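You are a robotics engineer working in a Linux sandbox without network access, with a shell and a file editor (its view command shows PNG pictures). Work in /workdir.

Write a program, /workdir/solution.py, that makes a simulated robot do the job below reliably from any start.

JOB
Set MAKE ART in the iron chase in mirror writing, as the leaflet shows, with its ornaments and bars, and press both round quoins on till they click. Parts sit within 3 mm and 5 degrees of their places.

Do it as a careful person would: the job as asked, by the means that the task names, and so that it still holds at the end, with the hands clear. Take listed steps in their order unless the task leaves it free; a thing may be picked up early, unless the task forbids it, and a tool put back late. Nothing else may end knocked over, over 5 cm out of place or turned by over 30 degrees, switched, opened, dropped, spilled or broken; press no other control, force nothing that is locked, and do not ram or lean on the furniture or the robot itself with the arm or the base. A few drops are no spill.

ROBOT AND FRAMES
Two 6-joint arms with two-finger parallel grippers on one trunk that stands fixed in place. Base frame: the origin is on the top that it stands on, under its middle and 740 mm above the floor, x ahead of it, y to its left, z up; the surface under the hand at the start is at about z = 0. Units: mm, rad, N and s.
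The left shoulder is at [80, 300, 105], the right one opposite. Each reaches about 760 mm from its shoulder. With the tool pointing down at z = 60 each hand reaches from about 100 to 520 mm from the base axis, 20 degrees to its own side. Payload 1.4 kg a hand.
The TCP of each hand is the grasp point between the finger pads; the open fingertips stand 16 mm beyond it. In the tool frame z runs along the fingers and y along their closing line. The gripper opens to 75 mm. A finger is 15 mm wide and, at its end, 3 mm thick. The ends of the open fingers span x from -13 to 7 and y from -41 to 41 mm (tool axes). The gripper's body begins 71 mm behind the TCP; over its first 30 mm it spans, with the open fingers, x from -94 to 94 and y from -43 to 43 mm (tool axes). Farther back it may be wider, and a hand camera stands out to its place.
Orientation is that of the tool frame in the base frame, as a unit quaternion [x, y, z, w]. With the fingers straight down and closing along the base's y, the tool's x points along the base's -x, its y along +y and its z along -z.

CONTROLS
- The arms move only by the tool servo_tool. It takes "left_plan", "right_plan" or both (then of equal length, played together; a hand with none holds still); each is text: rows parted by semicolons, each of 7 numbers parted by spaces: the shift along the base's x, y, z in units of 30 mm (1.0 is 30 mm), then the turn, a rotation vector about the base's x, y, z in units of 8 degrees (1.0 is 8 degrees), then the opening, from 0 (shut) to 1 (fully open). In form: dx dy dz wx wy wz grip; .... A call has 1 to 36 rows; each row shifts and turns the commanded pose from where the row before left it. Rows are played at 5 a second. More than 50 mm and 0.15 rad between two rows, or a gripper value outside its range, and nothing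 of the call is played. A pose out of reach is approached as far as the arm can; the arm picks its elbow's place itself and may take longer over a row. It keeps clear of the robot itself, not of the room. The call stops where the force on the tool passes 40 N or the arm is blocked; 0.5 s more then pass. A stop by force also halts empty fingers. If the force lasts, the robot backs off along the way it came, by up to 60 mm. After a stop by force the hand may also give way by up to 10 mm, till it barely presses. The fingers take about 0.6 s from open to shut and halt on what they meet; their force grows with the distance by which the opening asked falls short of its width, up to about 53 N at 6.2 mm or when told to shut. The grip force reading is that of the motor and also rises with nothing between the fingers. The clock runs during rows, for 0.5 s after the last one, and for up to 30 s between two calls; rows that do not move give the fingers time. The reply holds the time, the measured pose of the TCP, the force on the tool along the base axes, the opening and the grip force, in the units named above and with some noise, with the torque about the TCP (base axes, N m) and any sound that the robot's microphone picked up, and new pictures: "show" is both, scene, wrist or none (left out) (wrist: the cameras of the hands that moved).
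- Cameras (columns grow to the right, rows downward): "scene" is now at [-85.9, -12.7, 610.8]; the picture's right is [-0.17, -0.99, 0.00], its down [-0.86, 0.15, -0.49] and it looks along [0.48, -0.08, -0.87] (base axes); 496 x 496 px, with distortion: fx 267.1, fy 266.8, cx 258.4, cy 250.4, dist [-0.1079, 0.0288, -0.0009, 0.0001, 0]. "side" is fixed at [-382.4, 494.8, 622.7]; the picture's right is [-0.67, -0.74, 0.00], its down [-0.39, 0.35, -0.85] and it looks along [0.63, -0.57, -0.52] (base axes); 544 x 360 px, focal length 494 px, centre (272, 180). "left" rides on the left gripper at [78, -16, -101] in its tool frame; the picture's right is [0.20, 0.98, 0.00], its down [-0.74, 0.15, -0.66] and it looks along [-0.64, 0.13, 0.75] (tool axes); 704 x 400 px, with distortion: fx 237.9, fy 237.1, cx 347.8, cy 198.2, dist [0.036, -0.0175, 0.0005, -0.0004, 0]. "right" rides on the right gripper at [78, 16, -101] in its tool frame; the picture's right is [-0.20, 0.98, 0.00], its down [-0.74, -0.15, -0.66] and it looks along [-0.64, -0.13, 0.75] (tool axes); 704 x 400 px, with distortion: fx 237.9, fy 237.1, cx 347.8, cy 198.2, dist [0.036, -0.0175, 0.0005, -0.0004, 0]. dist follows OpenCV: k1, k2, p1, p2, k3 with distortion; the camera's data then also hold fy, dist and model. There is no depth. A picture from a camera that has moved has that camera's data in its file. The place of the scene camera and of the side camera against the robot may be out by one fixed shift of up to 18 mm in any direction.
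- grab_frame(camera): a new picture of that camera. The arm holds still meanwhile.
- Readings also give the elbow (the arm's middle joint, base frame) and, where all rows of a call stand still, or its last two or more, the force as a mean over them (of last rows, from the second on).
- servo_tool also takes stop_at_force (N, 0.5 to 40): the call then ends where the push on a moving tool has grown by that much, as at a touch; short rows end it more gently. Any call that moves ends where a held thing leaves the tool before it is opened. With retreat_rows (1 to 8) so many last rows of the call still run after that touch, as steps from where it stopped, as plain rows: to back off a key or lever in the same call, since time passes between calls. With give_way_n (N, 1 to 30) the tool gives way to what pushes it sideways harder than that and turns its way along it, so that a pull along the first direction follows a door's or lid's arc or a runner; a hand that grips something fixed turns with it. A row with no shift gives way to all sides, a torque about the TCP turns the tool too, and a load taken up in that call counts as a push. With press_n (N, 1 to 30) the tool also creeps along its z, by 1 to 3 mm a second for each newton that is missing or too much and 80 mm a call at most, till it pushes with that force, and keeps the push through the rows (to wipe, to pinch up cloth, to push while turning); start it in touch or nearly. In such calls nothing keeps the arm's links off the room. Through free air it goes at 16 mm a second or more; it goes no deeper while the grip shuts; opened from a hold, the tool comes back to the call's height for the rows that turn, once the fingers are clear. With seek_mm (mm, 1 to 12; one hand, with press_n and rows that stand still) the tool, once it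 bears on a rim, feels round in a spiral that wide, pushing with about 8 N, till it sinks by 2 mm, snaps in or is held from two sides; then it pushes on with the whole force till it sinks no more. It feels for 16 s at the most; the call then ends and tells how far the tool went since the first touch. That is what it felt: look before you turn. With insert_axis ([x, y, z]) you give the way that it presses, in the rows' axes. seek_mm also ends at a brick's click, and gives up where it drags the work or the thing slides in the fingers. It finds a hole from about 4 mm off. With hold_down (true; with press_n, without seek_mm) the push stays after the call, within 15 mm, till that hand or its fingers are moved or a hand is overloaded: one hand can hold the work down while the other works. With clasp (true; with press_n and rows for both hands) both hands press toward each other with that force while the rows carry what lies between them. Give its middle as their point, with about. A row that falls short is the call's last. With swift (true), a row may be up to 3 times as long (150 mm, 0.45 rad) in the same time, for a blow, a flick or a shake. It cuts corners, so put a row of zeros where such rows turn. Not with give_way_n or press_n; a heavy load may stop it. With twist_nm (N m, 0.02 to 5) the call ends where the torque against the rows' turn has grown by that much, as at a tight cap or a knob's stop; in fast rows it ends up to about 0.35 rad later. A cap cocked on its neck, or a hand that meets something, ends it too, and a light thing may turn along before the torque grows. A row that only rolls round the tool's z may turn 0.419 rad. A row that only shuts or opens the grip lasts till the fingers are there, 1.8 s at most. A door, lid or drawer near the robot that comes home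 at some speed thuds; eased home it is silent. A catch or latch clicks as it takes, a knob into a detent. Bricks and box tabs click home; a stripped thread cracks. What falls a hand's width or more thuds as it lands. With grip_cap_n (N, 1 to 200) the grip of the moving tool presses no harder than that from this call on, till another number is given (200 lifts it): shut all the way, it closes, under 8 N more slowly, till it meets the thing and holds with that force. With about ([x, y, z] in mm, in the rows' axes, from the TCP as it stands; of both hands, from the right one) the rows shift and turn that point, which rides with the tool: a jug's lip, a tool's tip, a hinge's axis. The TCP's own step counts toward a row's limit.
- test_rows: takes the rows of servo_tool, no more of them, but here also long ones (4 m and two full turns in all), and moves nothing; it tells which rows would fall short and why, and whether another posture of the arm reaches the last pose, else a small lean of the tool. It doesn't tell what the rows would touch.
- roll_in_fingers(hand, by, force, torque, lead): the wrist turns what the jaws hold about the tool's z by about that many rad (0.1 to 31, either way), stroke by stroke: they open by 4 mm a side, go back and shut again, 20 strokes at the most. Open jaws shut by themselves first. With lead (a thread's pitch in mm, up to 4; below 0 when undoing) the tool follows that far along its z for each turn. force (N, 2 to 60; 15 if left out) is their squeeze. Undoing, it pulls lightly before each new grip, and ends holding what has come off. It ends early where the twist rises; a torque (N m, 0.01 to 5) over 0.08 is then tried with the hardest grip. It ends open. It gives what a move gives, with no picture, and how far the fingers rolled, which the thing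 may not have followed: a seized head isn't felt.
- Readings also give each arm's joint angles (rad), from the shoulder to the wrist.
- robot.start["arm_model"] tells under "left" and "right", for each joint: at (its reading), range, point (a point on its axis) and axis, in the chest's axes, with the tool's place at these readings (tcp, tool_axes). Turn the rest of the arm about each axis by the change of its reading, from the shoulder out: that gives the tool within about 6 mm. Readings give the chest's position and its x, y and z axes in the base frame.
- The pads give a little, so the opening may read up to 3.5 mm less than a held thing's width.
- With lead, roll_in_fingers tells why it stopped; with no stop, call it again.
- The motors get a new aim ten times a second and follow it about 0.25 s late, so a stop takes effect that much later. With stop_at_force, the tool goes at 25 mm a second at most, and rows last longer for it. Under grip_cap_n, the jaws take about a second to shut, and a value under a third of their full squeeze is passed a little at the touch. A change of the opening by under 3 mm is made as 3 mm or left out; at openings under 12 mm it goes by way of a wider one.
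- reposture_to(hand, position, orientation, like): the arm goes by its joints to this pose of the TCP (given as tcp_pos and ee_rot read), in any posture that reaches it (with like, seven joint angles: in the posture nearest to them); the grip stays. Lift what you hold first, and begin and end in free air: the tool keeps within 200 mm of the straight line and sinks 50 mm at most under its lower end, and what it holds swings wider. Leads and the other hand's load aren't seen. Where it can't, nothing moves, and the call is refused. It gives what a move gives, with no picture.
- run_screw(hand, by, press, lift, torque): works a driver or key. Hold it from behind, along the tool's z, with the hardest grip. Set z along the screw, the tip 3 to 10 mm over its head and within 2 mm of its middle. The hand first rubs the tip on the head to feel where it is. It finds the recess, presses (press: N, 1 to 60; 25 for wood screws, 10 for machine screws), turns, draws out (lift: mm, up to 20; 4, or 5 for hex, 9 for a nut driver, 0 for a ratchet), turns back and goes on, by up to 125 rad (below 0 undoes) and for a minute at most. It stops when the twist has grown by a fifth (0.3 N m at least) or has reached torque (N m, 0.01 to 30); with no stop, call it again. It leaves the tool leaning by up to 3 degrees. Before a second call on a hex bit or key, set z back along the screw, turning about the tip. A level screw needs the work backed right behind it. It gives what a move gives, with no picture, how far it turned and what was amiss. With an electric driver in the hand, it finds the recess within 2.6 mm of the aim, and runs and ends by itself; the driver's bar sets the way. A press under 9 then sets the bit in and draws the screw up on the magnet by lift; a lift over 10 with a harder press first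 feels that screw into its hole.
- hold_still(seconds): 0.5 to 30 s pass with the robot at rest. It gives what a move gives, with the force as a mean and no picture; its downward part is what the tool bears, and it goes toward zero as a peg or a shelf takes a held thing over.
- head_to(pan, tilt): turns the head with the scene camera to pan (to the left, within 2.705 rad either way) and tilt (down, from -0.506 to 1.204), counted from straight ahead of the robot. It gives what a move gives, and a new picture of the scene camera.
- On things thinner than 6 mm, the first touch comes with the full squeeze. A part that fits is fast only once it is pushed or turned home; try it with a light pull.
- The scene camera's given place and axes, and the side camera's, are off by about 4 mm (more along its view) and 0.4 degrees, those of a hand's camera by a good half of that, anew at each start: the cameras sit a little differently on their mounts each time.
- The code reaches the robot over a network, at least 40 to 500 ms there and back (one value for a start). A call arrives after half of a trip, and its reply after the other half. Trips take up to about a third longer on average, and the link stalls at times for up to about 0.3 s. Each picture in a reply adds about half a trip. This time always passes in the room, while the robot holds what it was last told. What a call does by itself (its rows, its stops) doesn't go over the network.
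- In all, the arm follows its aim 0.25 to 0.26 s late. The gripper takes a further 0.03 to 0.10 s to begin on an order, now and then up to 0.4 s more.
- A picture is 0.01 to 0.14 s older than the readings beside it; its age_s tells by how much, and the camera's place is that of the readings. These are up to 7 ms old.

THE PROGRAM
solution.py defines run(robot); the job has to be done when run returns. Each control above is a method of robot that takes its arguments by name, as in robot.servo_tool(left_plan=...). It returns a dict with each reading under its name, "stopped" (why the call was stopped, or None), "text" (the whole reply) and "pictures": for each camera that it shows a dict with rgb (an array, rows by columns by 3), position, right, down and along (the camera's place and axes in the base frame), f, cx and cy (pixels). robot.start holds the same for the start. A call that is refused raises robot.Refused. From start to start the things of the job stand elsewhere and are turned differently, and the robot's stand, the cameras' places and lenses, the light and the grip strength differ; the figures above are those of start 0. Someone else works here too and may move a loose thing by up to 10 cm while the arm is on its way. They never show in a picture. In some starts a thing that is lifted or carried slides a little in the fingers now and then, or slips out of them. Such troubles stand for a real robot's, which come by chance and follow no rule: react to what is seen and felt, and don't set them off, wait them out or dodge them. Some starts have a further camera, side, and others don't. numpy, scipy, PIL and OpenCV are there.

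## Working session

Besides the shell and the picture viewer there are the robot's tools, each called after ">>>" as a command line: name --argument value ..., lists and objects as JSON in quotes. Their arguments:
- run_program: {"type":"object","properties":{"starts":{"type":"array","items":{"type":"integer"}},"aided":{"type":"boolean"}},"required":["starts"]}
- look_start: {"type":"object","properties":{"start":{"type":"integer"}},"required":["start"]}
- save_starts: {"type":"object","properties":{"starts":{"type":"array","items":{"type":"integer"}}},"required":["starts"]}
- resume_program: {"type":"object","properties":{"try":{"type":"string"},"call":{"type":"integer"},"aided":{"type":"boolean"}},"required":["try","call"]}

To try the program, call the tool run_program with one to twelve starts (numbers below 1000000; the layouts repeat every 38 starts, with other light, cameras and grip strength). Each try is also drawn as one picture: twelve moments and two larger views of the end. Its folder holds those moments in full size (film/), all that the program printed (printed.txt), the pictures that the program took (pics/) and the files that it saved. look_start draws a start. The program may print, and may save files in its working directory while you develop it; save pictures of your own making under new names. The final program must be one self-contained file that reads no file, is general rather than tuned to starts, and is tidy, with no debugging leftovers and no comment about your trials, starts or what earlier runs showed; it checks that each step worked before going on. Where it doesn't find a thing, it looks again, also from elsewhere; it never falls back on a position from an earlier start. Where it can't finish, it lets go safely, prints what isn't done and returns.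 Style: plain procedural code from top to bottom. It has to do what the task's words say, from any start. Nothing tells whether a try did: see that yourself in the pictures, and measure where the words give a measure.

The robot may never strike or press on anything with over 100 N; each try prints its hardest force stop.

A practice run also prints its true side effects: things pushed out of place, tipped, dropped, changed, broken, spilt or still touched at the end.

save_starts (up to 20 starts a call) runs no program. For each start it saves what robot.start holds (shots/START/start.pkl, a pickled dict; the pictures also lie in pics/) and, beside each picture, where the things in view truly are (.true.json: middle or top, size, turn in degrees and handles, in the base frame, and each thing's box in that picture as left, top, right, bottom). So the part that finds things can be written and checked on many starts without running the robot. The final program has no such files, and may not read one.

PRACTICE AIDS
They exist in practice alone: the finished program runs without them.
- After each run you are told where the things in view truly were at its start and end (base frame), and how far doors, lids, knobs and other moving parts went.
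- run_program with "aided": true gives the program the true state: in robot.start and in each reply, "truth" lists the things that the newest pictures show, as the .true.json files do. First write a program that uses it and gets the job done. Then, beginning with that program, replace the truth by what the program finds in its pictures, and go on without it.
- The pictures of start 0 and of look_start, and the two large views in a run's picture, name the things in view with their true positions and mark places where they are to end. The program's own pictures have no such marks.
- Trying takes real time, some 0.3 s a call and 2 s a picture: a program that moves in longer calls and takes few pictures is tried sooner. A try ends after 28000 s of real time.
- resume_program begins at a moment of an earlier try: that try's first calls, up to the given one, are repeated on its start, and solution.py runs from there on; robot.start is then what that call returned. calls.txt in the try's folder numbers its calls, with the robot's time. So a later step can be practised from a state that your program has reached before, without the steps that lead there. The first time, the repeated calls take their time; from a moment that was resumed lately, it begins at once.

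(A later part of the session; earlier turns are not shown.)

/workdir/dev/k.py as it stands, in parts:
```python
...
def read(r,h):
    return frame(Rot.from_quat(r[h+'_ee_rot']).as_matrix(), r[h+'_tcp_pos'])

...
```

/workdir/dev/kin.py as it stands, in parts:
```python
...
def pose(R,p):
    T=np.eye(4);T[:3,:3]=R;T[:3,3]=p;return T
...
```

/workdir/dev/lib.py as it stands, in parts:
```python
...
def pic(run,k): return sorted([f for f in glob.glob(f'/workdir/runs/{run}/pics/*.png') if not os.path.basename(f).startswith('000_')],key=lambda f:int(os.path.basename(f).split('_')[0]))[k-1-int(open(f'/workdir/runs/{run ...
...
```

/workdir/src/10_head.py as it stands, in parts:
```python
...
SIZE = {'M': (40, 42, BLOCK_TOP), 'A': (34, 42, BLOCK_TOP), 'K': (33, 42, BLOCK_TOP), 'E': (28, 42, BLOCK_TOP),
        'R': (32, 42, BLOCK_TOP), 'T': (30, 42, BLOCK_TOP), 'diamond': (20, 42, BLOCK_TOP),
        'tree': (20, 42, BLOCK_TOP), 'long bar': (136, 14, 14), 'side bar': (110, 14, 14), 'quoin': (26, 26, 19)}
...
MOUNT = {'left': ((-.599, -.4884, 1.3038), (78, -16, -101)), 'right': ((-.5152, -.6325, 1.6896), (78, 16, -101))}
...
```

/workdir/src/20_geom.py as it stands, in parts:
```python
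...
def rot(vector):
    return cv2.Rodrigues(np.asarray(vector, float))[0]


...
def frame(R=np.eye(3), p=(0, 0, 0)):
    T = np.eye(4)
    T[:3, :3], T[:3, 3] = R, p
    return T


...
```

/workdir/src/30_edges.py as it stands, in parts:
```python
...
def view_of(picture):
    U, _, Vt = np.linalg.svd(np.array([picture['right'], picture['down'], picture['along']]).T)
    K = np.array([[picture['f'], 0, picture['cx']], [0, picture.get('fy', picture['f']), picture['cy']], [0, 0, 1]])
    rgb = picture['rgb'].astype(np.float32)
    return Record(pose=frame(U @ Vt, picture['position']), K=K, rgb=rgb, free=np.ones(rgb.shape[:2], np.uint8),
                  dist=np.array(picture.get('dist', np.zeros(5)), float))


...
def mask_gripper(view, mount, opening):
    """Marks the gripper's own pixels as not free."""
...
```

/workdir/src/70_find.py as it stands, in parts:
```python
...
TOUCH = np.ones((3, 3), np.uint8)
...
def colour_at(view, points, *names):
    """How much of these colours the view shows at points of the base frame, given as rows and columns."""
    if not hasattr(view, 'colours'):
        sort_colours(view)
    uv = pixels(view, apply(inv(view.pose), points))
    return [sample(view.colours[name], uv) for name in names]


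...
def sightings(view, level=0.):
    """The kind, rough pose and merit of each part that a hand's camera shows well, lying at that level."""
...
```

```bash
cd /workdir; sed -n 1540,2000p solution.py
```

```text
    rise(job, arm, 38)


def pick(job, part, plan):
    """Grips a part, lifts it and measures how it sits between the fingers."""
    arm, grip = use(job, plan.arm.hand), plan.grip
    arm.troubles.append(ik(arm.hand, part.pose @ grip.pose))
    rise(job, arm)
    set_opening(job, arm, plan.opening)
    go_over(job, arm, part.pose @ grip.pose)
    for within in (4., 2., 2.):
        before = part.pose
        view = look(job, arm)
        if not see_loose(job, view, part, within):
            lose(job, part, before)
        if part.kind == 'quoin':
            part.pose = part.pose @ flat(0, 0, yaw_of(inv(part.pose) @ before))
        goal = part.pose @ grip.pose
        if miss(job, arm, goal)[0] < 8:
            break
        settle(job, arm, raised(goal, HOVER), 3., 5.)
    if part.kind in GLYPHS and not in_chase(job, part.pose[:3, 3]):
        arm.levels.append(part.pose[:3, 3])
    note_parts(job, view, part)
    if room_on_way_down(goal, balls_of(arm), obstacles(job, arm, goal[:3, 3], part)) < -1:
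        raise Setback('something lies beside the %s' % part.kind)
    if settle(job, arm, above(arm, goal, 20), 1.5, 4.) or miss(job, arm, goal)[0] < 4:
        settle(job, arm, goal, 1.5)
    if np.abs(miss(job, arm, goal)).max() > 5:
        job.lost_at = part.pose[:3, 3]
        raise Setback('the fingers met something beside the %s' % part.kind)
    off = twist_between(goal, tool_pose(job, arm)) * (1, 0, 1, 0, 1, 0)
    part.in_hand, part.width = inv(nudged(grip.pose, off)), grip.width
    set_opening(job, arm, 0)
    if abs(arm.opening + 1.5 - grip.width) > 3.5:
        set_opening(job, arm, plan.opening)
        lose(job, part, part.pose, 'the fingers did not close on the %s')
    arm.load, part.held, arm.troubles = part, True, arm.troubles[:-1]
    rise(job, arm)
    see_held(job, look(job, arm), part)


def lay_down(job, arm, spot):
    """Lays what the hand holds on the table."""
    part, spot = arm.load, raised(spot, level_at(job, arm, spot[:3, 3]))
    go_over(job, arm, spot @ inv(part.in_hand))
    view = look(job, arm)
    see_held(job, view, part)
    note_parts(job, view)
    goal = spot @ inv(part.in_hand)
    if clearance([goal], balls_of(arm), obstacles(job, arm)) < 1:
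        raise Setback('something lies where the %s was to go' % part.kind)
    settle(job, arm, above(arm, goal, 12), 3., 4.)
    creep(job, arm, raised(goal, -5))
    part.pose, part.relayed = levelled(tool_pose(job, arm) @ part.in_hand), True
    let_go(job, arm, part.width + 16)


def put_aside(job, arm):
    """Lays what the hand holds on the nearest free spot of the table."""
    part, spots = arm.load, free_spots(job, arm.load)
    if len(spots):
        goals = spots @ inv(part.in_hand)
        costs = strain(job, arm, goals) + np.linalg.norm(goals[:, :3, 3] - tool_pose(job, arm)[:3, 3], axis=1) / 200
        for k in np.argsort(costs)[:min(200, np.isfinite(costs).sum())]:
            if room_on_way_down(goals[k], hand_balls(arm.hand, part.width + 16), obstacles(job, arm)) > 6:
                return lay_down(job, arm, spots[k])
    raise GiveUp('there is no room to lay the %s down' % part.kind)


def aim_at(job, arm, seat):
    """Looks at the chase and at what the hand holds. Gives the tool's pose with the part at that seat."""
    view = look(job, arm)
    keep_chase(job, view)
    see_held(job, view, arm.load)
    return job.chase @ seat @ inv(arm.load.in_hand)


def set_in(job, arm, seat):
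    """Lowers a block or bar into the chase short of its seat, and slides it there as far as the fingers allow.
    A bar is not slid lengthwise, as its far end may be high enough to ride onto the wall."""
    part = arm.load
    drop, _ = drop_for(job, arm, part, part.in_hand, part.width, seat)
    go_over(job, arm, job.chase @ drop @ inv(part.in_hand))
    for _ in range(3):
        settle(job, arm, above(arm, aim_at(job, arm, drop), 25), 3., 4.)
        goal = aim_at(job, arm, drop)
        if settle(job, arm, above(arm, goal, 25), 1., 5.) and settle(job, arm, above(arm, goal, 1), 2., 2.):
            break
        rise(job, arm)
    else:
        arm.troubles.append(ik(arm.hand, goal))
        raise Setback('the %s does not go down into the chase' % part.kind)
    short = (seat - drop)[:3, 3] * (np.arange(3) != LENGTHWISE.get(part.kind))
    balls, boxes = hand_balls(arm.hand, part.width + 3), obstacles(job, arm, goal[:3, 3])
    for way in np.array([(1, 1, 0), (1, 0, 0), (0, 1, 0), (0, 0, 0)]) * (short > 0):
        end = job.chase @ shift(*(way * (short + 2))) @ drop @ inv(part.in_hand)
        if clearance([end], balls, boxes) > .8:
            break
    for over, height in ((4, 1), (2, -3)) if way.any() else ((0, -3),):
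        glide(job, arm, job.chase @ shift(*(way * (short + over) + (0, 0, height))) @ drop @ inv(part.in_hand), 4)
    part.seat = shift(*(way * short)) @ drop
    let_go(job, arm, part.width + 4)


def measure(job, part):
    """Measures a part in the chase. One that doesn't lie flat there is looked for anew."""
    arm, good_views = job.arms[job.hand], 0
    set_opening(job, arm, 75)
    for attempt, within in enumerate((2.5, 4., 6., 6.)):
        point = pose_of(job, part)[:3, 3]
        view = look_at(job, arm, point, height=70, turn=attempt - 2) if attempt or arm.parked else look(job, arm)
        if view is not None and see_chase(job, view):
            good_views += 1
            if see_seated(job, view, part, within):
                return
        chase_may_have_moved(job, 3.)
    if good_views:
        lose(job, part, pose_of(job, part))
    job.chase_lost = True
    raise Setback('lost sight of the chase')


def unseat(job, part):
    """Counts a part in the chase as loose again, so that it is picked up anew."""
    part.pose, part.seat, part.place, part.pushes = pose_of(job, part), None, None, []
    raise Setback('the %s is not in its place' % part.kind)


def push(job, part, axis, gap):
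    """Pushes a part with the shut fingers along the chase's x (0) or y (1) till it bears.
    Tells whether there was room to try."""
    plan, way = plan_push(job, part, axis, gap), np.eye(3)[axis]
    if plan is None:
        return False
    arm, pose, back = plan
    behind = shift(*(way * -back)) @ pose
    rise(job, use(job, arm.hand))
    arm.asked = 0.
    arm.troubles.append(ik(arm.hand, job.chase @ behind))
    go_over(job, arm, job.chase @ behind, 26)
    keep_chase(job, look(job, arm))
    if settle(job, arm, above(arm, job.chase @ behind, 17), 1.2, 4.) and settle(job, arm, job.chase @ behind, 2.):
        glide(job, arm, job.chase @ shift(*(way * (gap + 2))) @ pose, 4)
        bear(job, arm, TIP, 2.5 * job.chase[:3, axis])
        glide(job, arm, job.chase @ shift(*(way * (gap - 1 - back))) @ pose)
        part.seat, part.pushes = shift(*(way * gap)) @ part.seat, part.pushes + [axis]
        arm.troubles.pop()
    rise(job, arm, 38)
    chase_may_have_moved(job, 1.)
    return True


def offset_of(part):
    """How far a part is short of its place along the chase's x and y, and how far it is turned."""
    seat = seat_of(part.place)
    skew = wrap(yaw_of(inv(seat) @ part.seat), 2 * np.pi / len(turns_of(part.kind)))
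    return seat[:2, 3] - part.seat[:2, 3], 0. if part.kind == 'quoin' else skew


def tighten(job, part):
    """Pushes a part till it lies against its neighbours. A bar is pushed at least once each way, first lengthwise.
    What little play can't be pushed out is left to the pushes on the parts that follow."""
    for attempt in range(8):
        measure(job, part)
        gaps, skew = offset_of(part)
        play = gaps + abs(skew) * np.abs(part.seat[1::-1, :2]) @ SIZE[part.kind][:2] / 4
        urge = play + 3 * (abs(skew) > .06)
        if part.kind in LENGTHWISE:
            urge += [(axis not in part.pushes) * (30 if axis == LENGTHWISE[part.kind] else 3) for axis in (0, 1)]
        axes = [axis for axis in np.argsort(-urge) if urge[axis] > min(1.1 + .3 * attempt, 2.2) and attempt < 7]
        if not any(push(job, part, axis, max(0., gaps[axis])) for axis in axes):
            break
    if play.max() > 6 or gaps.min() < -3 or abs(skew) > .15:
        unseat(job, part)
    part.seat, part.done = seat_of(part.place) if play.max() < 2.2 else part.seat, True


# ---------------------------------------------------------------- locking the form

# Where a quoin is aimed, try by try: toward its bar and along it.
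AIMS = ((-.5, 0), (-.5, 0), (-1.3, 0), (-.5, 0), (-.5, 1.3), (-.5, -1.3), (.5, 0), (-.5, 0), (-2, 1.5), (-2, -1.5),
        (-.5, 0), (-.5, 0))
ENTRY = PIN_TOP - FLOOR - 2   # how high over its seat a quoin begins to take the pin


def line_up(job, arm, over):
    """Holds a quoin so that a turn of the shoulder alone takes it to a pose in the chase."""
    settle(job, arm, above(arm, aim_at(job, arm, over), 11), 3., 3.)
    for _ in range(4):
        slacken(job, arm)
        goal = aim_at(job, arm, over)
        for turns in range(4):
            here = true_joints(job, arm)
            if turns == 3 or np.abs(fine_joints(arm.hand, here, goal) - here)[WRIST[:2]].max() < .003:
                break
            creep(job, arm, goal, WRIST, ease_off=False)
        if turns == 0:
            break
    return goal


def press_held(job, arm, seat):
    """Presses the held quoin down harder and harder while it is seen to be on its pin.
    Tells whether it is, and where it lies from its seat along the chase's axes."""
    for force, height in ((8, ENTRY), (26, ENTRY - 2.5), (33, ENTRY - 2.5)):
        aim_at(job, arm, seat)
        off = (inv(job.chase) @ tool_pose(job, arm) @ arm.load.in_hand - seat)[:3, 3]
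        if not job.clicked and (off[2] > height or np.linalg.norm(off[:2]) > 4):
            return False, off
        if not job.clicked:
            bear(job, arm, arm.load.in_hand[:3, 3], (0, 0, -force))
        if job.clicked:
            break
    return True, off


def set_quoin(job, arm, seat):
    """Lowers a quoin, now here and now there, till it goes onto its pin, and presses it on."""
    part, job.clicked, drift = arm.load, False, np.zeros(2)
    bar, to_bar = ('side bar', np.eye(2)) if seat[0, 3] < -50 else ('long bar', np.eye(2)[::-1])
    go_over(job, arm, job.chase @ seat @ inv(part.in_hand))
    for aim in AIMS @ to_bar:
        goal = line_up(job, arm, shift(*(aim - drift), ENTRY) @ seat)
        creep(job, arm, raised(goal, -ENTRY - 3), SHOULDER)
        on_pin, off = press_held(job, arm, seat)
        if on_pin:
            let_go(job, arm, part.width + 10)
            part.seat, part.done = seat, job.clicked
            return
        drift = np.clip(drift + .5 * np.clip(off[:2] - aim, -3, 3), -3, 3)
        creep(job, arm, raised(goal, 11), SHOULDER)
    beside = max((other for other in job.parts if other.kind == bar and other.done), key=lambda other: other.place)
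    beside.done, beside.pushes = False, [LENGTHWISE[bar]]
    arm.troubles.append(ik(arm.hand, goal))
    raise Setback('the quoin does not go onto its pin')


def press_quoin(job, part):
    """Presses with the shut fingers on top of a quoin that hasn't clicked yet."""
    measure(job, part)
    if np.linalg.norm(offset_of(part)[0]) > 4:
        unseat(job, part)
    job.clicked, part.seat = False, seat_of(part.place)
    top = apply(job.chase @ part.seat, (0, 0, SIZE['quoin'][2]))
    ways = [(3 * lean ** 2 + .1 * (arm.hand != job.hand) + strain(job, arm, [pose])[0], arm, pose)
            for arm in job.arms.values() for lean in (0, .2, .4, -.2) for yaw in np.arange(12) * np.pi / 6
            for pose in [tool(top, yaw, lean) @ shift(-2, 0, -16)]]
    for _, arm, pose in sorted(ways, key=lambda way: way[0])[:20]:
        rise(job, use(job, arm.hand))
        arm.asked = 0.
        if can_work_at(job, arm, pose, 45):
            break
    over = inv(job.chase) @ pose
    arm.troubles.append(ik(arm.hand, pose))
    go_over(job, arm, pose, 20)
    keep_chase(job, look(job, arm))
    settle(job, arm, above(arm, job.chase @ over, 12), 1.5)
    creep(job, arm, job.chase @ raised(over, -4))
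    for force in (33, 45):
        if not job.clicked:
            bear(job, arm, (2, 0, 16), (0, 0, -force))
    rise(job, arm)
    part.done = job.clicked
    if not part.done:
        raise Setback('the quoin does not click')


# ---------------------------------------------------------------- the job

def get_bearings(job):
    """Folds the arms in, finds the leaflet and the chase, and learns the arms' errors."""
    if not find_leaflet(job, [scene_view(job, job.robot.start)]):
        for arm in job.arms.values():
            glide(job, arm, folded(arm, arm.q[0]), 20)
        survey(job, find_leaflet)
    for arm in job.arms.values():
        park(job, arm)
        find_mount(job, arm)
    views = survey(job, lambda job, views: find_chase(job, views) and find_leaflet(job, views))
    sights = [(view, job.chase) for view in views]
    for hand in sorted(HANDS, key=lambda hand: -np.linalg.norm(BASE[hand] - job.chase[:3, 3])):
        sights += calibrate(job, hand)
    signs = [pin_signs(view, chase) for view, chase in sights]
    if sum(signs) < 0:
        job.belief[CHASE] += (0, 0, np.pi)
        job.chase = job.chase @ flat(0, 0, np.pi)
    for view in views:
        view.pose = camera_pose(view, job.belief)
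    find_leaflet(job, views)


def choose(job, number):
    """The part for a place, with the cheapest plan for it that the robot allows."""
    kind = PLACES[number][0]
    for stir in [6.] * 10 + [3.] * 10 + [1.] * 10:
        plans = [(part, plan_for(job, part, seat_of(number))) for part in loose_parts(job, kind)]
        if not any(plan for _, plan in plans):
            break
        part, plan = min(((part, plan) for part, plan in plans if plan), key=lambda pair: pair[1].cost)
        arm, end = use(job, plan.arm.hand), job.chase @ plan.seat if plan.spot is None else plan.spot
        force = 33 if kind == 'quoin' and plan.spot is None else 3
        rise(job, arm)
        if can_work_at(job, arm, part.pose @ plan.grip.pose, 1, stir) and \
                can_work_at(job, arm, end @ plan.grip.pose, force, stir):
            return part, plan
    if not loose_parts(job, kind):
        raise GiveUp('no %s is to be seen' % kind)
    lose(job, loose_parts(job, kind)[0], loose_parts(job, kind)[0].pose, 'found no way to take the %s')


def fetch(job, number):
    """Takes a part to the place with that number, or on the table to where a second grip can."""
    kind = PLACES[number][0]
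    for turn in (0, .9, -.9):
        if not loose_parts(job, kind):
            search_table(job, turn)
    part, plan = choose(job, number)
    pick(job, part, plan)
    if plan.spot is not None:
        lay_down(job, plan.arm, plan.spot)
    else:
        (set_quoin if kind == 'quoin' else set_in)(job, plan.arm, plan.seat)
        part.place = number


def recover(job):
    """Frees the hand and looks where the trouble was."""
    arm = job.arms[job.hand]
    rise(job, arm)
    if job.chase_lost:
        find_chase_again(job)
    if arm.load is not None:
        put_aside(job, arm)
    set_opening(job, arm, 75)
    if job.lost_at is not None:
        view, job.lost_at = look_at(job, arm, job.lost_at), None
        if view is not None:
            note_parts(job, view)


def check_form(job):
    """Looks at the locked form from several sides. A part that is off its place counts as not done."""
    arm, seated = job.arms[job.hand], [part for part in job.parts if part.done and part.kind != 'quoin']
    offsets = {part.place: [] for part in seated}
    set_opening(job, arm, 75)
    for x, y, turn in ((-20, 20, -.8), (20, 20, .8), (-40, 0, .8), (40, 0, -.8)):
        view = look_at(job, arm, apply(job.chase, (x, y, 0)), height=95, turn=turn, ahead=.5)
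        chase_may_have_moved(job, 3.)
        if view is not None and see_chase(job, view):
            for part in seated:
                there = see_seated(job, view, part, 1.5)
                if there is not None:
                    offsets[part.place].append(np.hstack(offset_of(part)) if there else np.full(3, np.inf))
                part.seat = seat_of(part.place)
    for part in seated:
        if len(offsets[part.place]) > 1:
            x, y, skew = np.percentile(np.abs(offsets[part.place]), 50, axis=0, method='lower')
            part.done = np.hypot(x, y) < 2.7 and skew < .08


def open_places(job):
    filled = [part.place for part in job.parts if part.done]
    return [number for number in range(len(PLACES)) if number not in filled]


def next_step(job):
    """Works on the first open place in the leaflet's order."""
    number = open_places(job)[0]
    part = next((part for part in job.parts if part.place == number), None)
    if part is None:
        fetch(job, number)
    elif part.kind == 'quoin':
        press_quoin(job, part)
    else:
        tighten(job, part)


def set_form(job):
    """Fills the places and checks the form; after a setback it looks anew and goes on."""
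    setbacks, shaken = 0, False
    while open_places(job):
        try:
            (recover if shaken else next_step)(job)
            shaken = False
            if not open_places(job):
                check_form(job)
                setbacks += 8
        except (Setback, job.robot.Refused) as trouble:
            print('Trying again:', trouble)
            setbacks, shaken = setbacks + 1, True
        if setbacks > 24 and open_places(job):
            raise GiveUp('too many setbacks')


def stand_back(job):
    """Lays down what is still held, and takes the hands away."""
    for arm in sorted(job.arms.values(), key=lambda arm: arm.hand != job.hand):
        for step in (put_aside, park) if arm.load is not None else (park,):
            try:
                step(job, arm)
            except (Setback, GiveUp, job.robot.Refused) as trouble:
                print('While clearing the hands:', trouble)
                if arm.load is not None:
                    glide(job, arm, raised(tool_pose(job, arm), -lowest(tool_pose(job, arm), balls_of(arm))))
                    let_go(job, arm, arm.load.width + 10)


def new_job(robot):
    return Record(robot=robot, arms={hand: new_arm(hand, robot.start) for hand in HANDS}, hand='left',
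                  belief=np.zeros(21), doubt=np.diag(FIRST_DOUBT ** 2), chase=np.eye(4), parts=[], furniture=[],
                  tins=[], bare=np.zeros(GROUND.shape[:2], bool), lost_at=None, chase_lost=False, clicked=False)


def run(robot):
    job = new_job(robot)
    try:
        get_bearings(job)
        set_form(job)
    except (GiveUp, robot.Refused) as trouble:
        print('Stopped:', trouble)
    stand_back(job)
    for number in open_places(job):
        print('Not done: the %s of place %d' % (PLACES[number][0], number + 1))
    if not open_places(job):
        print('The form is set and both quoins have clicked.')
```

```bash
cd /workdir; cat dev/fart.py; ls runs | tail -20; cat dev/lib.py | head -60
```

```text
LOOSE = loose_parts
def set_form(job):
    global loose_parts
    search_table(job, 0)
    far = lambda p: -min(np.linalg.norm(p.pose[:2, 3] - BASE[h][:2]) for h in HANDS)
    chosen = sorted((p for p in job.parts if p.kind in GLYPHS), key=far)[:2] + [min((p for p in job.parts if p.kind in kinds), key=far) for kinds in (('long bar', 'side bar'), ('quoin',))]
    def truth(kind, where):
        T = [t for t in DEV.truth if NAMES.get(t['name']) == kind]
        t = min(T, key=lambda t: np.linalg.norm(t['centre'][:2] - where[:2]), default=None)
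        return t and (t['centre'], t['yaw'], t['tilt'])
    tilt = lambda g: (np.degrees(np.arcsin(abs(g.pose[2, 0]))).round(), np.degrees(np.arcsin(g.pose[2, 1])).round())
    for n, (kind, where) in enumerate([(p.kind, p.pose[:3, 3]) for p in chosen]):
        try:
            part = min(LOOSE(job, kind), key=lambda p: np.linalg.norm(p.pose[:3, 3] - where))
            ways = ways_to_pick(job, part, grips_for(kind, (48,), (-17, 17) if n % 2 else (-9, 9)))[:30]
            best = None
            for way in ways:
                b = BASE[way.arm.hand]
                spots = np.array([flat(b[0] + r * np.cos(a), b[1] + r * np.sin(a), y) for r in (600, 620, 640, 655, 670) for a in np.arange(-1.2, 1.21, .1) for y in np.arange(12) * np.pi / 6])
                table = GROUND[table_top(job)]
                spots = spots[np.isfinite(strain(job, way.arm, spots @ way.grip.pose))]
                if not len(spots): continue
                spots = spots[distances(spots[:, :3, 3] + (0, 0, 5), obstacles(job, without=part) + job.tins) > 85]
                for sp in sorted(spots, key=lambda T: far(Record(pose=T))):
                    if (np.linalg.norm(table - sp[:3, 3], axis=1) < 80).sum() > 190 and opening_for(job, way.arm, part, way.grip, sp):
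                        if best is None or far(Record(pose=sp)) < best[0] - 1: best = far(Record(pose=sp)), way, sp
                        break
            if best is None: print('no far spot', kind); continue
            r, way, sp = best
            say('PLAN out', kind, tilt(way.grip), r)
            pick(job, part, way); lay_down(job, way.arm, sp); where = sp[:3, 3]
            try: lose(job, part, sp)
            except Setback: recover(job)
            print('out', kind, tilt(way.grip), 'r %.0f' % -r, where.round(), 'truly', truth(kind, where))
        except Setback as e:
            print('setback out', e); say('SETBACK', e); recover(job); continue
        number = [p[0] for p in PLACES].index(kind)
        for attempt in range(3):
            try:
                loose_parts = lambda job, kind=None: [p for p in LOOSE(job, kind) if np.linalg.norm(p.pose[:3, 3] - where) < 40]
                trace('state', job, number, kind)
                part, plan = choose(job, number)
                say('PLAN', kind, tilt(plan.grip), plan.arm.hand, plan.grip.cost, plan.grip.width, plan.opening, plan.cost)
                pick(job, part, plan)
                if plan.spot is not None: lay_down(job, plan.arm, plan.spot)
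                else: put_aside(job, plan.arm)
                look(job, plan.arm)
                print('  back', kind, tilt(plan.grip), 'attempt', attempt, part.pose[:3, 3].round(), truth(kind, part.pose[:3, 3]))
                break
            except Setback as e:
                print('  setback', e); say('SETBACK', e); loose_parts = LOOSE; recover(job)
            except GiveUp as e:
                print('  giveup', e); say('SETBACK GIVEUP', e); break
        loose_parts = LOOSE
def open_places(job): return []
def judge(job): pass
037_start2012
037_start2013
037_start2014
037_start2015
037_start2016
037_start2017
037_start2018
037_start2019
037_start2020
037_start2021
037_start2022
037_start2023
038_start11
038_start19
038_start32
038_start4
039_start11
039_start19
039_start32
039_start4
import pickle,time,glob,sys,json,os
exec(''.join(open(f).read() for f in sorted(glob.glob('/workdir/src/*.py'))))
np.set_printoptions(suppress=True,linewidth=220,precision=2)
def trace(*a): pass
def pic(run,k): return sorted([f for f in glob.glob(f'/workdir/runs/{run}/pics/*.png') if not os.path.basename(f).startswith('000_')],key=lambda f:int(os.path.basename(f).split('_')[0]))[k-1-int(open(f'/workdir/runs/{run}/npics.txt').read())]
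def load_view(run,rec):
    f=pic(run,rec['call'])
    rgb=cv2.imread(f)[:,:,::-1].astype(np.float32)
    return Record(pose=rec['cam'],K=rec['K'],dist=rec['dist'],rgb=rgb,free=np.ones(rgb.shape[:2],np.uint8))
def draw(view,items,s=2):
    im=cv2.resize(view.rgb[:,:,::-1].astype(np.uint8),None,fx=s,fy=s,interpolation=cv2.INTER_CUBIC)
    for kind,pose in items:
        T=inv(view.pose)@pose;E=edges_of(kind,inv(T)[:3,3])
        for p in pixels(view,apply(T,E[:,:3])): cv2.circle(im,tuple(np.rint((p+.5)*s-.5).astype(int).tolist()),1,(0,255,0),-1)
    return im
def show(run,calls,s=2,out='/workdir/v/a.png',cols=1,crop=None):
    V=pickle.load(open(f'/workdir/runs/{run}/views.pkl','rb'));ims=[]
    for c in calls:
        R=[r for r in V if r['call']==c]
        if R: im=draw(load_view(run,R[-1]),[(r['kind'],r['pose']) for r in R],s)
        else: im=cv2.resize(cv2.imread(pic(run,c)),None,fx=s,fy=s,interpolation=cv2.INTER_CUBIC)
        if crop: im=im[int(crop[1]*s):int(crop[3]*s),int(crop[0]*s):int(crop[2]*s)]
        ims.append(cv2.putText(np.ascontiguousarray(im),str(c),(5,22),0,.7,(0,0,255),2))
    H=max(i.shape[0] for i in ims);W=max(i.shape[1] for i in ims)
    ims=[cv2.copyMakeBorder(i,0,H-i.shape[0],0,W-i.shape[1],0) for i in ims]
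    while len(ims)%cols: ims.append(ims[0]*0)
    cv2.imwrite(out,np.vstack([np.hstack(ims[i:i+cols]) for i in range(0,len(ims),cols)]))
```

```bash
cd /workdir; for s in 11 19 32 4; do echo == $s; cut -c1-220 runs/039_start$s/printed.txt | head -40; done; ls -t dev | head; ls -t v | head -5; ls runs/039_start32 | head -20
```

```text
== 11
out T (np.float64(48.0), np.float64(-6.0)) r 670 [717. 433.   0.] truly ([720.0, 441.0, 12.0], 113.0, 0)
  back T (np.float64(48.0), np.float64(-6.0)) attempt 0 [400. 290.   0.] ([406.0, 294.0, 12.0], 82.0, 0)
no far spot tree
no far spot long bar
out quoin (np.float64(48.0), np.float64(11.0)) r 670 [717. 433.   0.] truly ([717.0, 446.0, 10.0], 125.0, 0)
  back quoin (np.float64(48.0), np.float64(6.0)) attempt 0 [399. 379.   0.] ([404.0, 387.0, 10.0], 79.0, 0)
The form is set and both quoins have clicked.
== 19
no far spot E
out T (np.float64(48.0), np.float64(11.0)) r 670 [ 527. -781.    0.] truly ([561.0, -760.0, 12.0], -75.0, 0)
  back T (np.float64(48.0), np.float64(11.0)) attempt 0 [ 403. -370.    0.] ([421.0, -353.0, 12.0], -15.0, 0)
out long bar (np.float64(48.0), np.float64(-6.0)) r 670 [ 527. -781.    0.] truly ([559.0, -758.0, 7.0], 145.0, 0)
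  setback lost sight of the long bar
  giveup no long bar is to be seen
out quoin (np.float64(48.0), np.float64(-11.0)) r 670 [ 527. -781.    0.] truly ([557.0, -756.0, 10.0], 16.0, 0)
  giveup no quoin is to be seen
The form is set and both quoins have clicked.
== 32
no far spot R
no far spot E
out long bar (np.float64(48.0), np.float64(-6.0)) r 670 [717. 433.   0.] truly ([727.0, 427.0, 7.0], -157.0, 0)
  giveup no long bar is to be seen
setback out the left hand did not get through
The form is set and both quoins have clicked.
== 4
out T (np.float64(48.0), np.float64(6.0)) r 670 [717. 433.   0.] truly ([703.0, 438.0, 12.0], -172.0, 0)
  back T (np.float64(48.0), np.float64(0.0)) attempt 0 [463. 168.   0.] ([455.0, 172.0, 12.0], -179.0, 0)
out A (np.float64(48.0), np.float64(-11.0)) r 670 [717. 433.   0.] truly ([705.0, 435.0, 12.0], -74.0, 0)
  back A (np.float64(48.0), np.float64(0.0)) attempt 0 [463. 259.   0.] ([454.0, 261.0, 12.0], -121.0, 0)
out long bar (np.float64(48.0), np.float64(6.0)) r 670 [717. 433.   0.] truly ([709.0, 444.0, 7.0], 7.0, 0)
  back long bar (np.float64(40.0), np.float64(0.0)) attempt 0 [461. 379.   0.] ([455.0, 380.0, 7.0], 0.0, 0)
out quoin (np.float64(48.0), np.float64(11.0)) r 670 [717. 433.   0.] truly ([703.0, 438.0, 10.0], 61.0, 0)
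  back quoin (np.float64(48.0), np.float64(0.0)) attempt 0 [ 282. -103.    0.] ([282.0, -98.0, 10.0], 15.0, 0)
The form is set and both quoins have clicked.
fart.py
reach.py
moved.py
dragt.py
reach2.py
e036.txt
meas.py
fake.py
l5.py
foot.py
a.png
a2.png
a1.png
f.png
p1.txt
calls.txt
data.pkl
film
film.png
npics.txt
pics
printed.txt
solution.py
state_0103.pkl
state_0126.pkl
trace.txt
truths.pkl
views.pkl
```

```bash
cd /workdir; cat dev/hooks.py | head -120; grep -n "PLAN out\|SETBACK" runs/039_start32/trace.txt runs/039_start19/trace.txt | cut -c1-200
```

```text
import pickle, time
np.set_printoptions(suppress=True, linewidth=220, precision=2)
DEV = Record(truths=[], data=[], log=open('trace.txt', 'w'), calls=0, pics=0, views=[], last=None, truth=None, t0=time.time(), t=0)
def say(*a):
    print('[%d %.0fs]' % (DEV.calls, DEV.t), *[round(x, 2) if isinstance(x, float) else x for x in a], file=DEV.log); DEV.log.flush()
class Spy:
    def __init__(self, robot): self.r = robot; self.start = robot.start; self.Refused = robot.Refused
    def __getattr__(self, name):
        def call(**k):
            reply = getattr(self.r, name)(**k); DEV.calls += 1; DEV.t = reply.get('t', DEV.t); DEV.last = reply
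            DEV.pics += len(reply.get('pictures') or {})
            if reply.get('truth'): DEV.truth = reply['truth']; DEV.truths.append((DEV.calls, DEV.pics, reply['truth']))
            extra = [l for l in reply['text'].split('\n') if not l.startswith(('t:', 'taken', 'stops so far', 'left_', 'right_', 'chest', 'head pan', 'left joints allow', 'right joints allow'))]
            if extra: say('TEXT', name, extra)
            return reply
        return call
def trace(what, job, *a):
    if what == 'send':
        arm, r = a; h = arm.hand
        DEV.data.append((h, arm.q, arm.aim, r.get(h + '_mean force'), r[h + '_wrist_force'], r[h + '_ft_torque'], DEV.calls))
        say('  send', h, tool_pose(job, arm)[:3, 3], 'lag', (1e3 * (arm.aim - arm.q)).round(0), 'F', r.get(h + '_mean force'), 'open', r[h + '_opening'], r[h + '_grip_force'])
    elif what == 'settle': say(' settle', *a[1:])
    elif what == 'travel': say(' travel', a[0].hand, a[1], a[2], len(a[3]))
    elif what == 'look':
        a[1].call = DEV.pics; say(' look #%d' % DEV.pics, a[0].hand if a[0] else 'scene')
    elif what == 'fit':
        view, kind, fit, doubt = a
        say(' fit', kind, 'share', fit.share, fit.count, 'd', fit.twist * [1, 1, 1, 1e3, 1e3, 1e3], 'sd', np.sqrt(np.diag(fit.doubt)) * [1, 1, 1, 1e3, 1e3, 1e3], 'at', fit.pose[:3, 3], np.degrees(yaw_of(fit.pose)))
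        DEV.views.append(dict(call=view.call, kind=kind, K=view.K, dist=view.dist, cam=view.pose, pose=fit.pose, share=fit.share, hand=view.arm.hand if view.arm else 'scene'))
    elif what == 'state':
        pickle.dump({k: v for k, v in vars(job).items() if k != 'robot'}, open('state_%04d.pkl' % DEV.calls, 'wb')); say('STATE', *a)
        pickle.dump(DEV.truths, open('truths.pkl', 'wb'))
        pickle.dump(DEV.views, open('views.pkl', 'wb')); open('npics.txt', 'w').write(str(DEV.pics)); pickle.dump(DEV.data, open('data.pkl', 'wb'))
    elif what == 'end':
        if DEV.truth: judge(job)
        open('npics.txt', 'w').write(str(DEV.pics)); pickle.dump(DEV.truths, open('truths.pkl', 'wb'))
    else: say(*a)
def judge(job):
    T = job.robot.head_to(pan=0., tilt=1.1)['truth']
    C = next((true_pose(t) for t in T if t['name'] == 'iron chase'), None)
    if C is None: return say('JUDGE no chase')
    C = flat(*C[:2, 3], yaw_of(C) + np.pi * (abs(wrap(yaw_of(C) - yaw_of(job.chase))) > 1.5))
    worst, out = 0, []
    for k, place in enumerate(PLACES):
        c = [(np.linalg.norm((inv(C) @ true_pose(t))[:2, 3] - place[1:3]), i) for i, t in enumerate(T) if NAMES.get(t['name']) == place[0]]
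        if not c: out.append(place[0] + ' unseen'); continue
        d, i = min(c); t = T[i]; P = inv(C) @ true_pose(t)
        yaw = 0 if place[0] == 'quoin' else np.degrees(wrap(yaw_of(P) - place[3], np.pi if place[0] in HALF_TURN_ALIKE else 2 * np.pi))
        worst = max(worst, d)
        if d > 2.3 or abs(yaw) > 3 or t['tilt'] or t['foot_top_z'][0] != 5: out.append('%s %s yaw %.0f tilt %s z %s' % (place[0], P[:2, 3] - place[1:3], yaw, t['tilt'], t['foot_top_z']))
    say('JUDGE worst', worst, out)
NAMES = {'letter %s block' % k.lower(): k for k in 'MAKERT'}
NAMES.update({'diamond ornament block': 'diamond', 'tree ornament block': 'tree', 'long spacing bar': 'long bar', 'side bar': 'side bar', 'round quoin': 'quoin'})
def true_pose(t): return flat(t['centre'][0], t['centre'][1], np.radians(t['yaw']))
def load_job(robot, path, more=0):
    job = new_job(robot); vars(job).update(pickle.load(open(path, 'rb'))); DEV.calls = int(path[-8:-4]) + more
    return job
runs/039_start32/trace.txt:153:[73 119s] PLAN out long bar (np.float64(48.0), np.float64(-6.0)) -670.0
runs/039_start32/trace.txt:205:[103 171s] SETBACK GIVEUP no long bar is to be seen
runs/039_start32/trace.txt:206:[103 171s] PLAN out quoin (np.float64(48.0), np.float64(-11.0)) -670.0
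runs/039_start32/trace.txt:238:[116 196s] SETBACK the left hand did not get through
runs/039_start19/trace.txt:173:[79 144s] PLAN out T (np.float64(48.0), np.float64(11.0)) -670.0
runs/039_start19/trace.txt:253:[113 219s] PLAN out long bar (np.float64(48.0), np.float64(-6.0)) -670.0
runs/039_start19/trace.txt:317:[140 274s] SETBACK lost sight of the long bar
runs/039_start19/trace.txt:324:[143 279s] SETBACK GIVEUP no long bar is to be seen
runs/039_start19/trace.txt:325:[143 279s] PLAN out quoin (np.float64(48.0), np.float64(-11.0)) -670.0
runs/039_start19/trace.txt:370:[164 323s] SETBACK GIVEUP no quoin is to be seen
```

```bash
cd /workdir; sed -n 190,206p runs/039_start32/trace.txt | cut -c1-240; echo; sed -n 290,325p runs/039_start19/trace.txt | cut -c1-240; sed -n 358,371p runs/039_start19/trace.txt | cut -c1-240; ls runs/039_start32/pics | tail -8; cat runs/039_start32/npics.txt
```

```text
[95 155s]  fit long bar share 0.03 2 d [  0.1    0.05  -0.71  -1.67 -17.19  -1.38] sd [ 1.48  0.44  1.21 10.28 19.55  9.84] at [719.14 433.14  32.53] -150.15
[95 155s]  fit long bar share 0.27 26 d [ 1.53  0.68 -6.99  6.43 62.19  5.04] sd [2.94 0.38 0.96 9.93 8.9  6.81] at [718.29 431.88  26.24] -149.78
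[95 155s]  settle 0 2.49 21.31 False
[96 157s]   send left [709.14 431.59  30.6 ] lag [  2. -29.  30. -20.   7.   6.] F [10.82, 2.09, 0.66] open 13.0 52.7
[96 157s]  settle 1 1.39 1.41 True
[97 160s]   send left [708.62 431.3   21.61] lag [ 2. 40.  5. -3. -7.  7.] F [0.71, -0.28, 4.66] open 13.0 53.5
[98 161s]   send left [709.83 430.84  21.2 ] lag [ 2. 40. -0.  8. -3.  7.] F [-3.5, -1.17, 4.82] open 30.0 0.1
[99 164s]   send left [709.84 430.57  59.03] lag [  1.  34. -34.  22.  -1.   3.] F [-11.65, -2.71, -1.11] open 30.0 0.1
[100 165s]   send left [710.11 431.08  56.66] lag [  1.  20. -20.  14.  -2.   5.] F [-4.93, -0.86, -0.35] open 74.9 0.1
[101 167s]   send left [710.23 430.92  68.13] lag [  1. -17.  -4.  -3.  -1.   3.] F [6.31, 1.05, -0.19] open 74.9 0.2
[101 167s]  travel left 9.14 [8, 8, 28, 28] 0
[102 170s]   send left [598.51 411.2  130.61] lag [  3. -18.   9.  12. -13.  -8.] F [7.91, 1.56, 2.2] open 74.9 0.1
[103 171s]   send left [598.51 411.2  130.61] lag [  3. -18.   9.  10. -12.  -8.] F [8.42, 1.48, 2.57] open 74.9 0.1
[103 171s]  look #25 left
[103 171s] STATE 4 long bar
[103 171s] SETBACK GIVEUP no long bar is to be seen
[103 171s] PLAN out quoin (np.float64(48.0), np.float64(-11.0)) -670.0

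[129 251s]  settle 2 2.66 -8.01 True
[130 253s]   send right [ 525.23 -779.54   55.36] lag [  5. -20.  14. -13.  -8.  -9.] F [6.89, -6.56, 0.42] open 12.9 51.5
[130 253s]  settle 3 6.71 18.97 True
[130 253s] BLOCKED 6.71 18.97
[131 256s]   send right [ 520.77 -775.49   24.67] lag [ 4. 27.  1. 11. -6. -8.] F [1.86, -2.11, 1.87] open 12.9 51.1
[132 258s]   send right [ 520.44 -775.2    23.29] lag [ 5. 29. -4. 14. -6. -7.] F [-2.43, 2.16, 1.2] open 29.7 0.0
[133 260s]   send right [ 520.4  -773.73   64.74] lag [  3.  53. -51.  28.  -6.  -6.] F [-8.07, 7.43, -1.48] open 29.7 0.1
[134 262s]   send right [ 520.51 -773.67   50.14] lag [  2.  22. -45.  29.  -4.  -6.] F [-1.28, 0.78, -0.28] open 74.5 0.1
[135 264s]   send right [ 521.78 -774.62   73.11] lag [  3. -20.  18. -14.  -6.  -5.] F [6.99, -6.38, 0.28] open 74.5 0.1
[135 264s]  travel right 16.64 [8, 8, 28, 28] 0
[136 266s]   send right [ 442.37 -693.27  132.61] lag [  1. -15.  13.   3.  -4.  -7.] F [3.47, -4.32, 1.45] open 74.5 0.1
[137 267s]   send right [ 442.38 -693.17  132.81] lag [  1. -14.  13.   3.  -4.  -6.] F [1.9, -2.07, 0.17] open 74.5 0.1
[137 267s]  look #35 right
[137 267s]  fit long bar share 0.95 174 d [-7.61  2.31 -1.46 -1.96 -0.79  6.63] sd [1.55 0.45 1.26 6.17 6.01 3.44] at [ 528.59 -781.41    5.28] -37.05
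[137 267s] STATE 4 long bar
[137 267s]  travel right 3.81 [8, 8, 28, 28] 0
[137 267s]  travel right 2.83 [8, 8, 28, 28] 0
[137 267s] PLAN long bar (np.float64(40.0), np.float64(0.0)) right 6.82 14 34 13.84
[138 270s]   send right [ 441.35 -691.75  133.41] lag [  1. -16.  18.  -9.  -4.  -3.] F [1.09, -1.41, -0.25] open 34.6 0.0
[138 270s]  travel right 2.2 [8, 8, 28, 28] 0
[139 273s]   send right [ 487.08 -752.08   60.68] lag [ -2.  14. -10.   1.   5.   5.] F [-5.16, 5.78, -1.68] open 34.6 0.0
[140 274s]   send right [ 487.08 -752.08   60.68] lag [ -2.  14. -10.   1.   5.   5.] F [-4.66, 5.18, -1.61] open 34.6 0.1
[140 274s]  look #36 right
[140 274s] OVERHANG long bar 30 0.02
[140 274s]  fit long bar share 0.02 3 d [  0.29   1.08   0.04   0.1    0.01 -29.4 ] sd [ 2.78  2.79  1.73  6.54  6.45 49.82] at [ 529.47 -780.72    6.78] -38.73
[140 274s] OVERHANG long bar 28 0.02
[140 274s]  fit long bar share 0.04 7 d [ 0.88  1.35  5.11  0.14 -0.89 79.23] sd [ 3.93  1.53  1.16  6.54  6.36 22.16] at [ 552.87 -798.04   11.85] -32.51
[140 274s] SETBACK lost sight of the long bar
[141 276s]   send right [ 488.23 -753.65   67.88] lag [ -2.  11.  19. -12.   5.   3.] F [-5.13, 5.86, -1.55] open 74.5 0.1
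[141 276s]  travel right 16.65 [8, 8, 28, 28] 0
[142 278s]   send right [ 445.32 -695.16  135.19] lag [  4. -21.  31.  -3.  -6.  -9.] F [6.34, -6.56, 2.98] open 74.5 0.2
[143 279s]   send right [ 445.32 -695.06  135.19] lag [  3. -20.  27.  -3.  -6.  -8.] F [5.49, -5.96, 2.74] open 74.5 0.1
[143 279s]  look #37 right
[143 279s] STATE 4 long bar
[143 279s] SETBACK GIVEUP no long bar is to be seen
[143 279s] PLAN out quoin (np.float64(48.0), np.float64(-11.0)) -670.0
[157 310s]  settle 1 3.96 -5.97 True
[158 312s]   send right [ 519.34 -772.52   39.19] lag [  5. -20.  -1. -19.  -8.  -3.] F [5.25, -4.81, -0.64] open 24.5 51.2
[158 312s]  settle 2 3.53 -3.85 True
[159 314s]   send right [ 522.22 -773.4    30.82] lag [  3.  29. -15.  -3.  -8.  -5.] F [-0.17, -0.22, 1.13] open 24.5 51.0
[160 316s]   send right [ 522.02 -773.28   29.93] lag [  2.  28. -18.  -1.  -6.  -2.] F [-5.51, 4.35, 0.35] open 41.6 0.0
[161 318s]   send right [ 522.93 -773.71   60.75] lag [  4.  24. -18.  17.  -8.  -3.] F [-7.3, 6.34, -1.62] open 41.6 0.0
[162 320s]   send right [ 522.82 -774.33   61.75] lag [  3.  23. -16.  17.  -5.  -1.] F [-1.18, 1.15, -0.05] open 74.5 0.0
[162 320s]  travel right 16.46 [8, 8, 28, 28] 0
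[163 322s]   send right [ 442.55 -695.64  132.64] lag [ -4. -23.  27.   0.  12.  -6.] F [5.3, -4.51, 1.59] open 74.5 0.1
[164 323s]   send right [ 442.55 -695.64  132.64] lag [ -4. -23.  25.   0.  11.  -6.] F [4.23, -3.48, 1.52] open 74.5 0.1
[164 323s]  look #41 right
[164 323s] STATE 12 quoin
[164 323s] SETBACK GIVEUP no quoin is to be seen
[164 323s] STATE end
128_left.json
128_left.png
130_left.json
130_left.png
140_left.json
140_left.png
142_left.json
142_left.png
29
```

```bash
cd /workdir; cat > dev/far2.py <<'E'
exec(open('/workdir/dev/lib.py').read())
def raw(run,k,hand):
    f=pic(run,k); j=json.load(open(f[:-4]+'.json'))
    j['rgb']=cv2.imread(f)[:,:,::-1]
    v=view_of(j); mask_gripper(v,frame(rot(MOUNT[hand][0]),MOUNT[hand][1]),75); return v
for run,k,hand in (('039_start32',25,'left'),('039_start19',41,'right'),('039_start19',35,'right')):
    view=raw(run,k,hand); level=0
    print(run,k,view.pose[:3,3])
    grid = np.stack(np.meshgrid(*[np.arange(-110, 111) * 3.] * 2, 0., indexing='ij'), -1)[:, :, 0]
    slope=np.linalg.norm(grid, axis=2)/view.pose[2, 3]
    grid += (*view.pose[:2, 3], level)
    for kind in ('long bar', 'side bar', 'quoin'):
        mask = (colour_at(view, grid + (0, 0, .65 * SIZE[kind][2]), kind)[0] > .5).astype(np.uint8)
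        count, labels = cv2.connectedComponents(cv2.morphologyEx(mask, cv2.MORPH_CLOSE, TOUCH))
        for k in range(1,count):
            points=grid[labels==k]
            if len(points)<10: continue
            _, sizes, axes = np.linalg.svd(points[:, :2] - points[:, :2].mean(0), full_matrices=False)
            print(' ',kind,points.mean(0),np.resize(sizes, 2) * np.sqrt(12 / len(points)),'slope',slope[labels==k].mean())
    print([(k,p[:2,3],m) for k,p,m in sightings(view)])
E
python3 dev/far2.py; cat runs/039_start32/pics/142_left.json | head -c 600
```

```text
039_start32 25 [496.1 370.4 172.6]
  long bar [761.59 434.13   0.  ] [145.86  16.53] slope 1.5826416051242063
[('long bar', array([761.59, 434.13]), 0.8)]
039_start19 41 [ 391.6 -592.6  174.8]
  long bar [ 555.39 -896.27    0.  ] [93.1  20.91] slope 1.975017931302067
  quoin [ 594.34 -831.37    0.  ] [59.41 24.28] slope 1.792404660127134
[]
039_start19 35 [ 392.1 -588.6  174.7]
  long bar [ 602.29 -834.92    0.  ] [208.29  16.47] slope 1.8549569446966627
[]
{"position": [332.7, -3.8, 69.2], "right": [0.935, -0.0605, -0.3496], "down": [0.3464, -0.0566, 0.9364], "along": [-0.0765, -0.9966, -0.032], "f": 237.9, "cx": 347.8, "cy": 198.2, "fy": 237.1, "dist": [0.036, -0.0175, 0.0005, -0.0004, 0], "model": "radial", "age_s": 0.023}
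```

```bash
cd /workdir; cat dev/ed.py; grep -n "steep" -n src/*.py; grep -n "poses.append(flat\|job.furniture = \|part is without or part.seat" src/*.py; awk 'length>120{print FILENAME": "FNR": "length}' solution.py
```

```text
def sub(path, old, new, count=1):
    s=open(path).read(); assert old in s, (path, old); open(path,'w').write(s.replace(old,new,count))
def between(path, a, b, new):
    s=open(path).read(); i=s.index(a); j=s.index(b,i) if b else len(s); open(path,'w').write(s[:i]+new+s[j:])
src/70_find.py:148:    steep = np.linalg.norm(grid, axis=2) < 1.6 * (view.pose[2, 3] - level)
src/70_find.py:151:    peaks = (wood > .15) & (wood == cv2.dilate(wood, np.ones((9, 9)))) & steep & (cv2.blur(wood, (41, 41)) < .45)
src/70_find.py:156:        for points in (grid[labels == k] for k in range(1, count) if steep[labels == k].mean() > .5):
src/60_look.py:189:        poses.append(flat(*point[:2], outward + turn + other) @ shift(-eye[0] - eye[2] * np.tan(lean + angle), 0, 0) @ pose)
src/70_find.py:103:    job.furniture = [box(pose @ LEAFLET, (-218, -10, -200), (218, 320, 6)), box(pose, (-2000, 205, 0), (2000, 900, 900))]
src/70_find.py:192:                part is without or part.seat is not None or part.merit >= merit and part.kind != kind for part in twins):
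solution.py: 1030: 124
solution.py: 1145: 121
solution.py: 1234: 121
```

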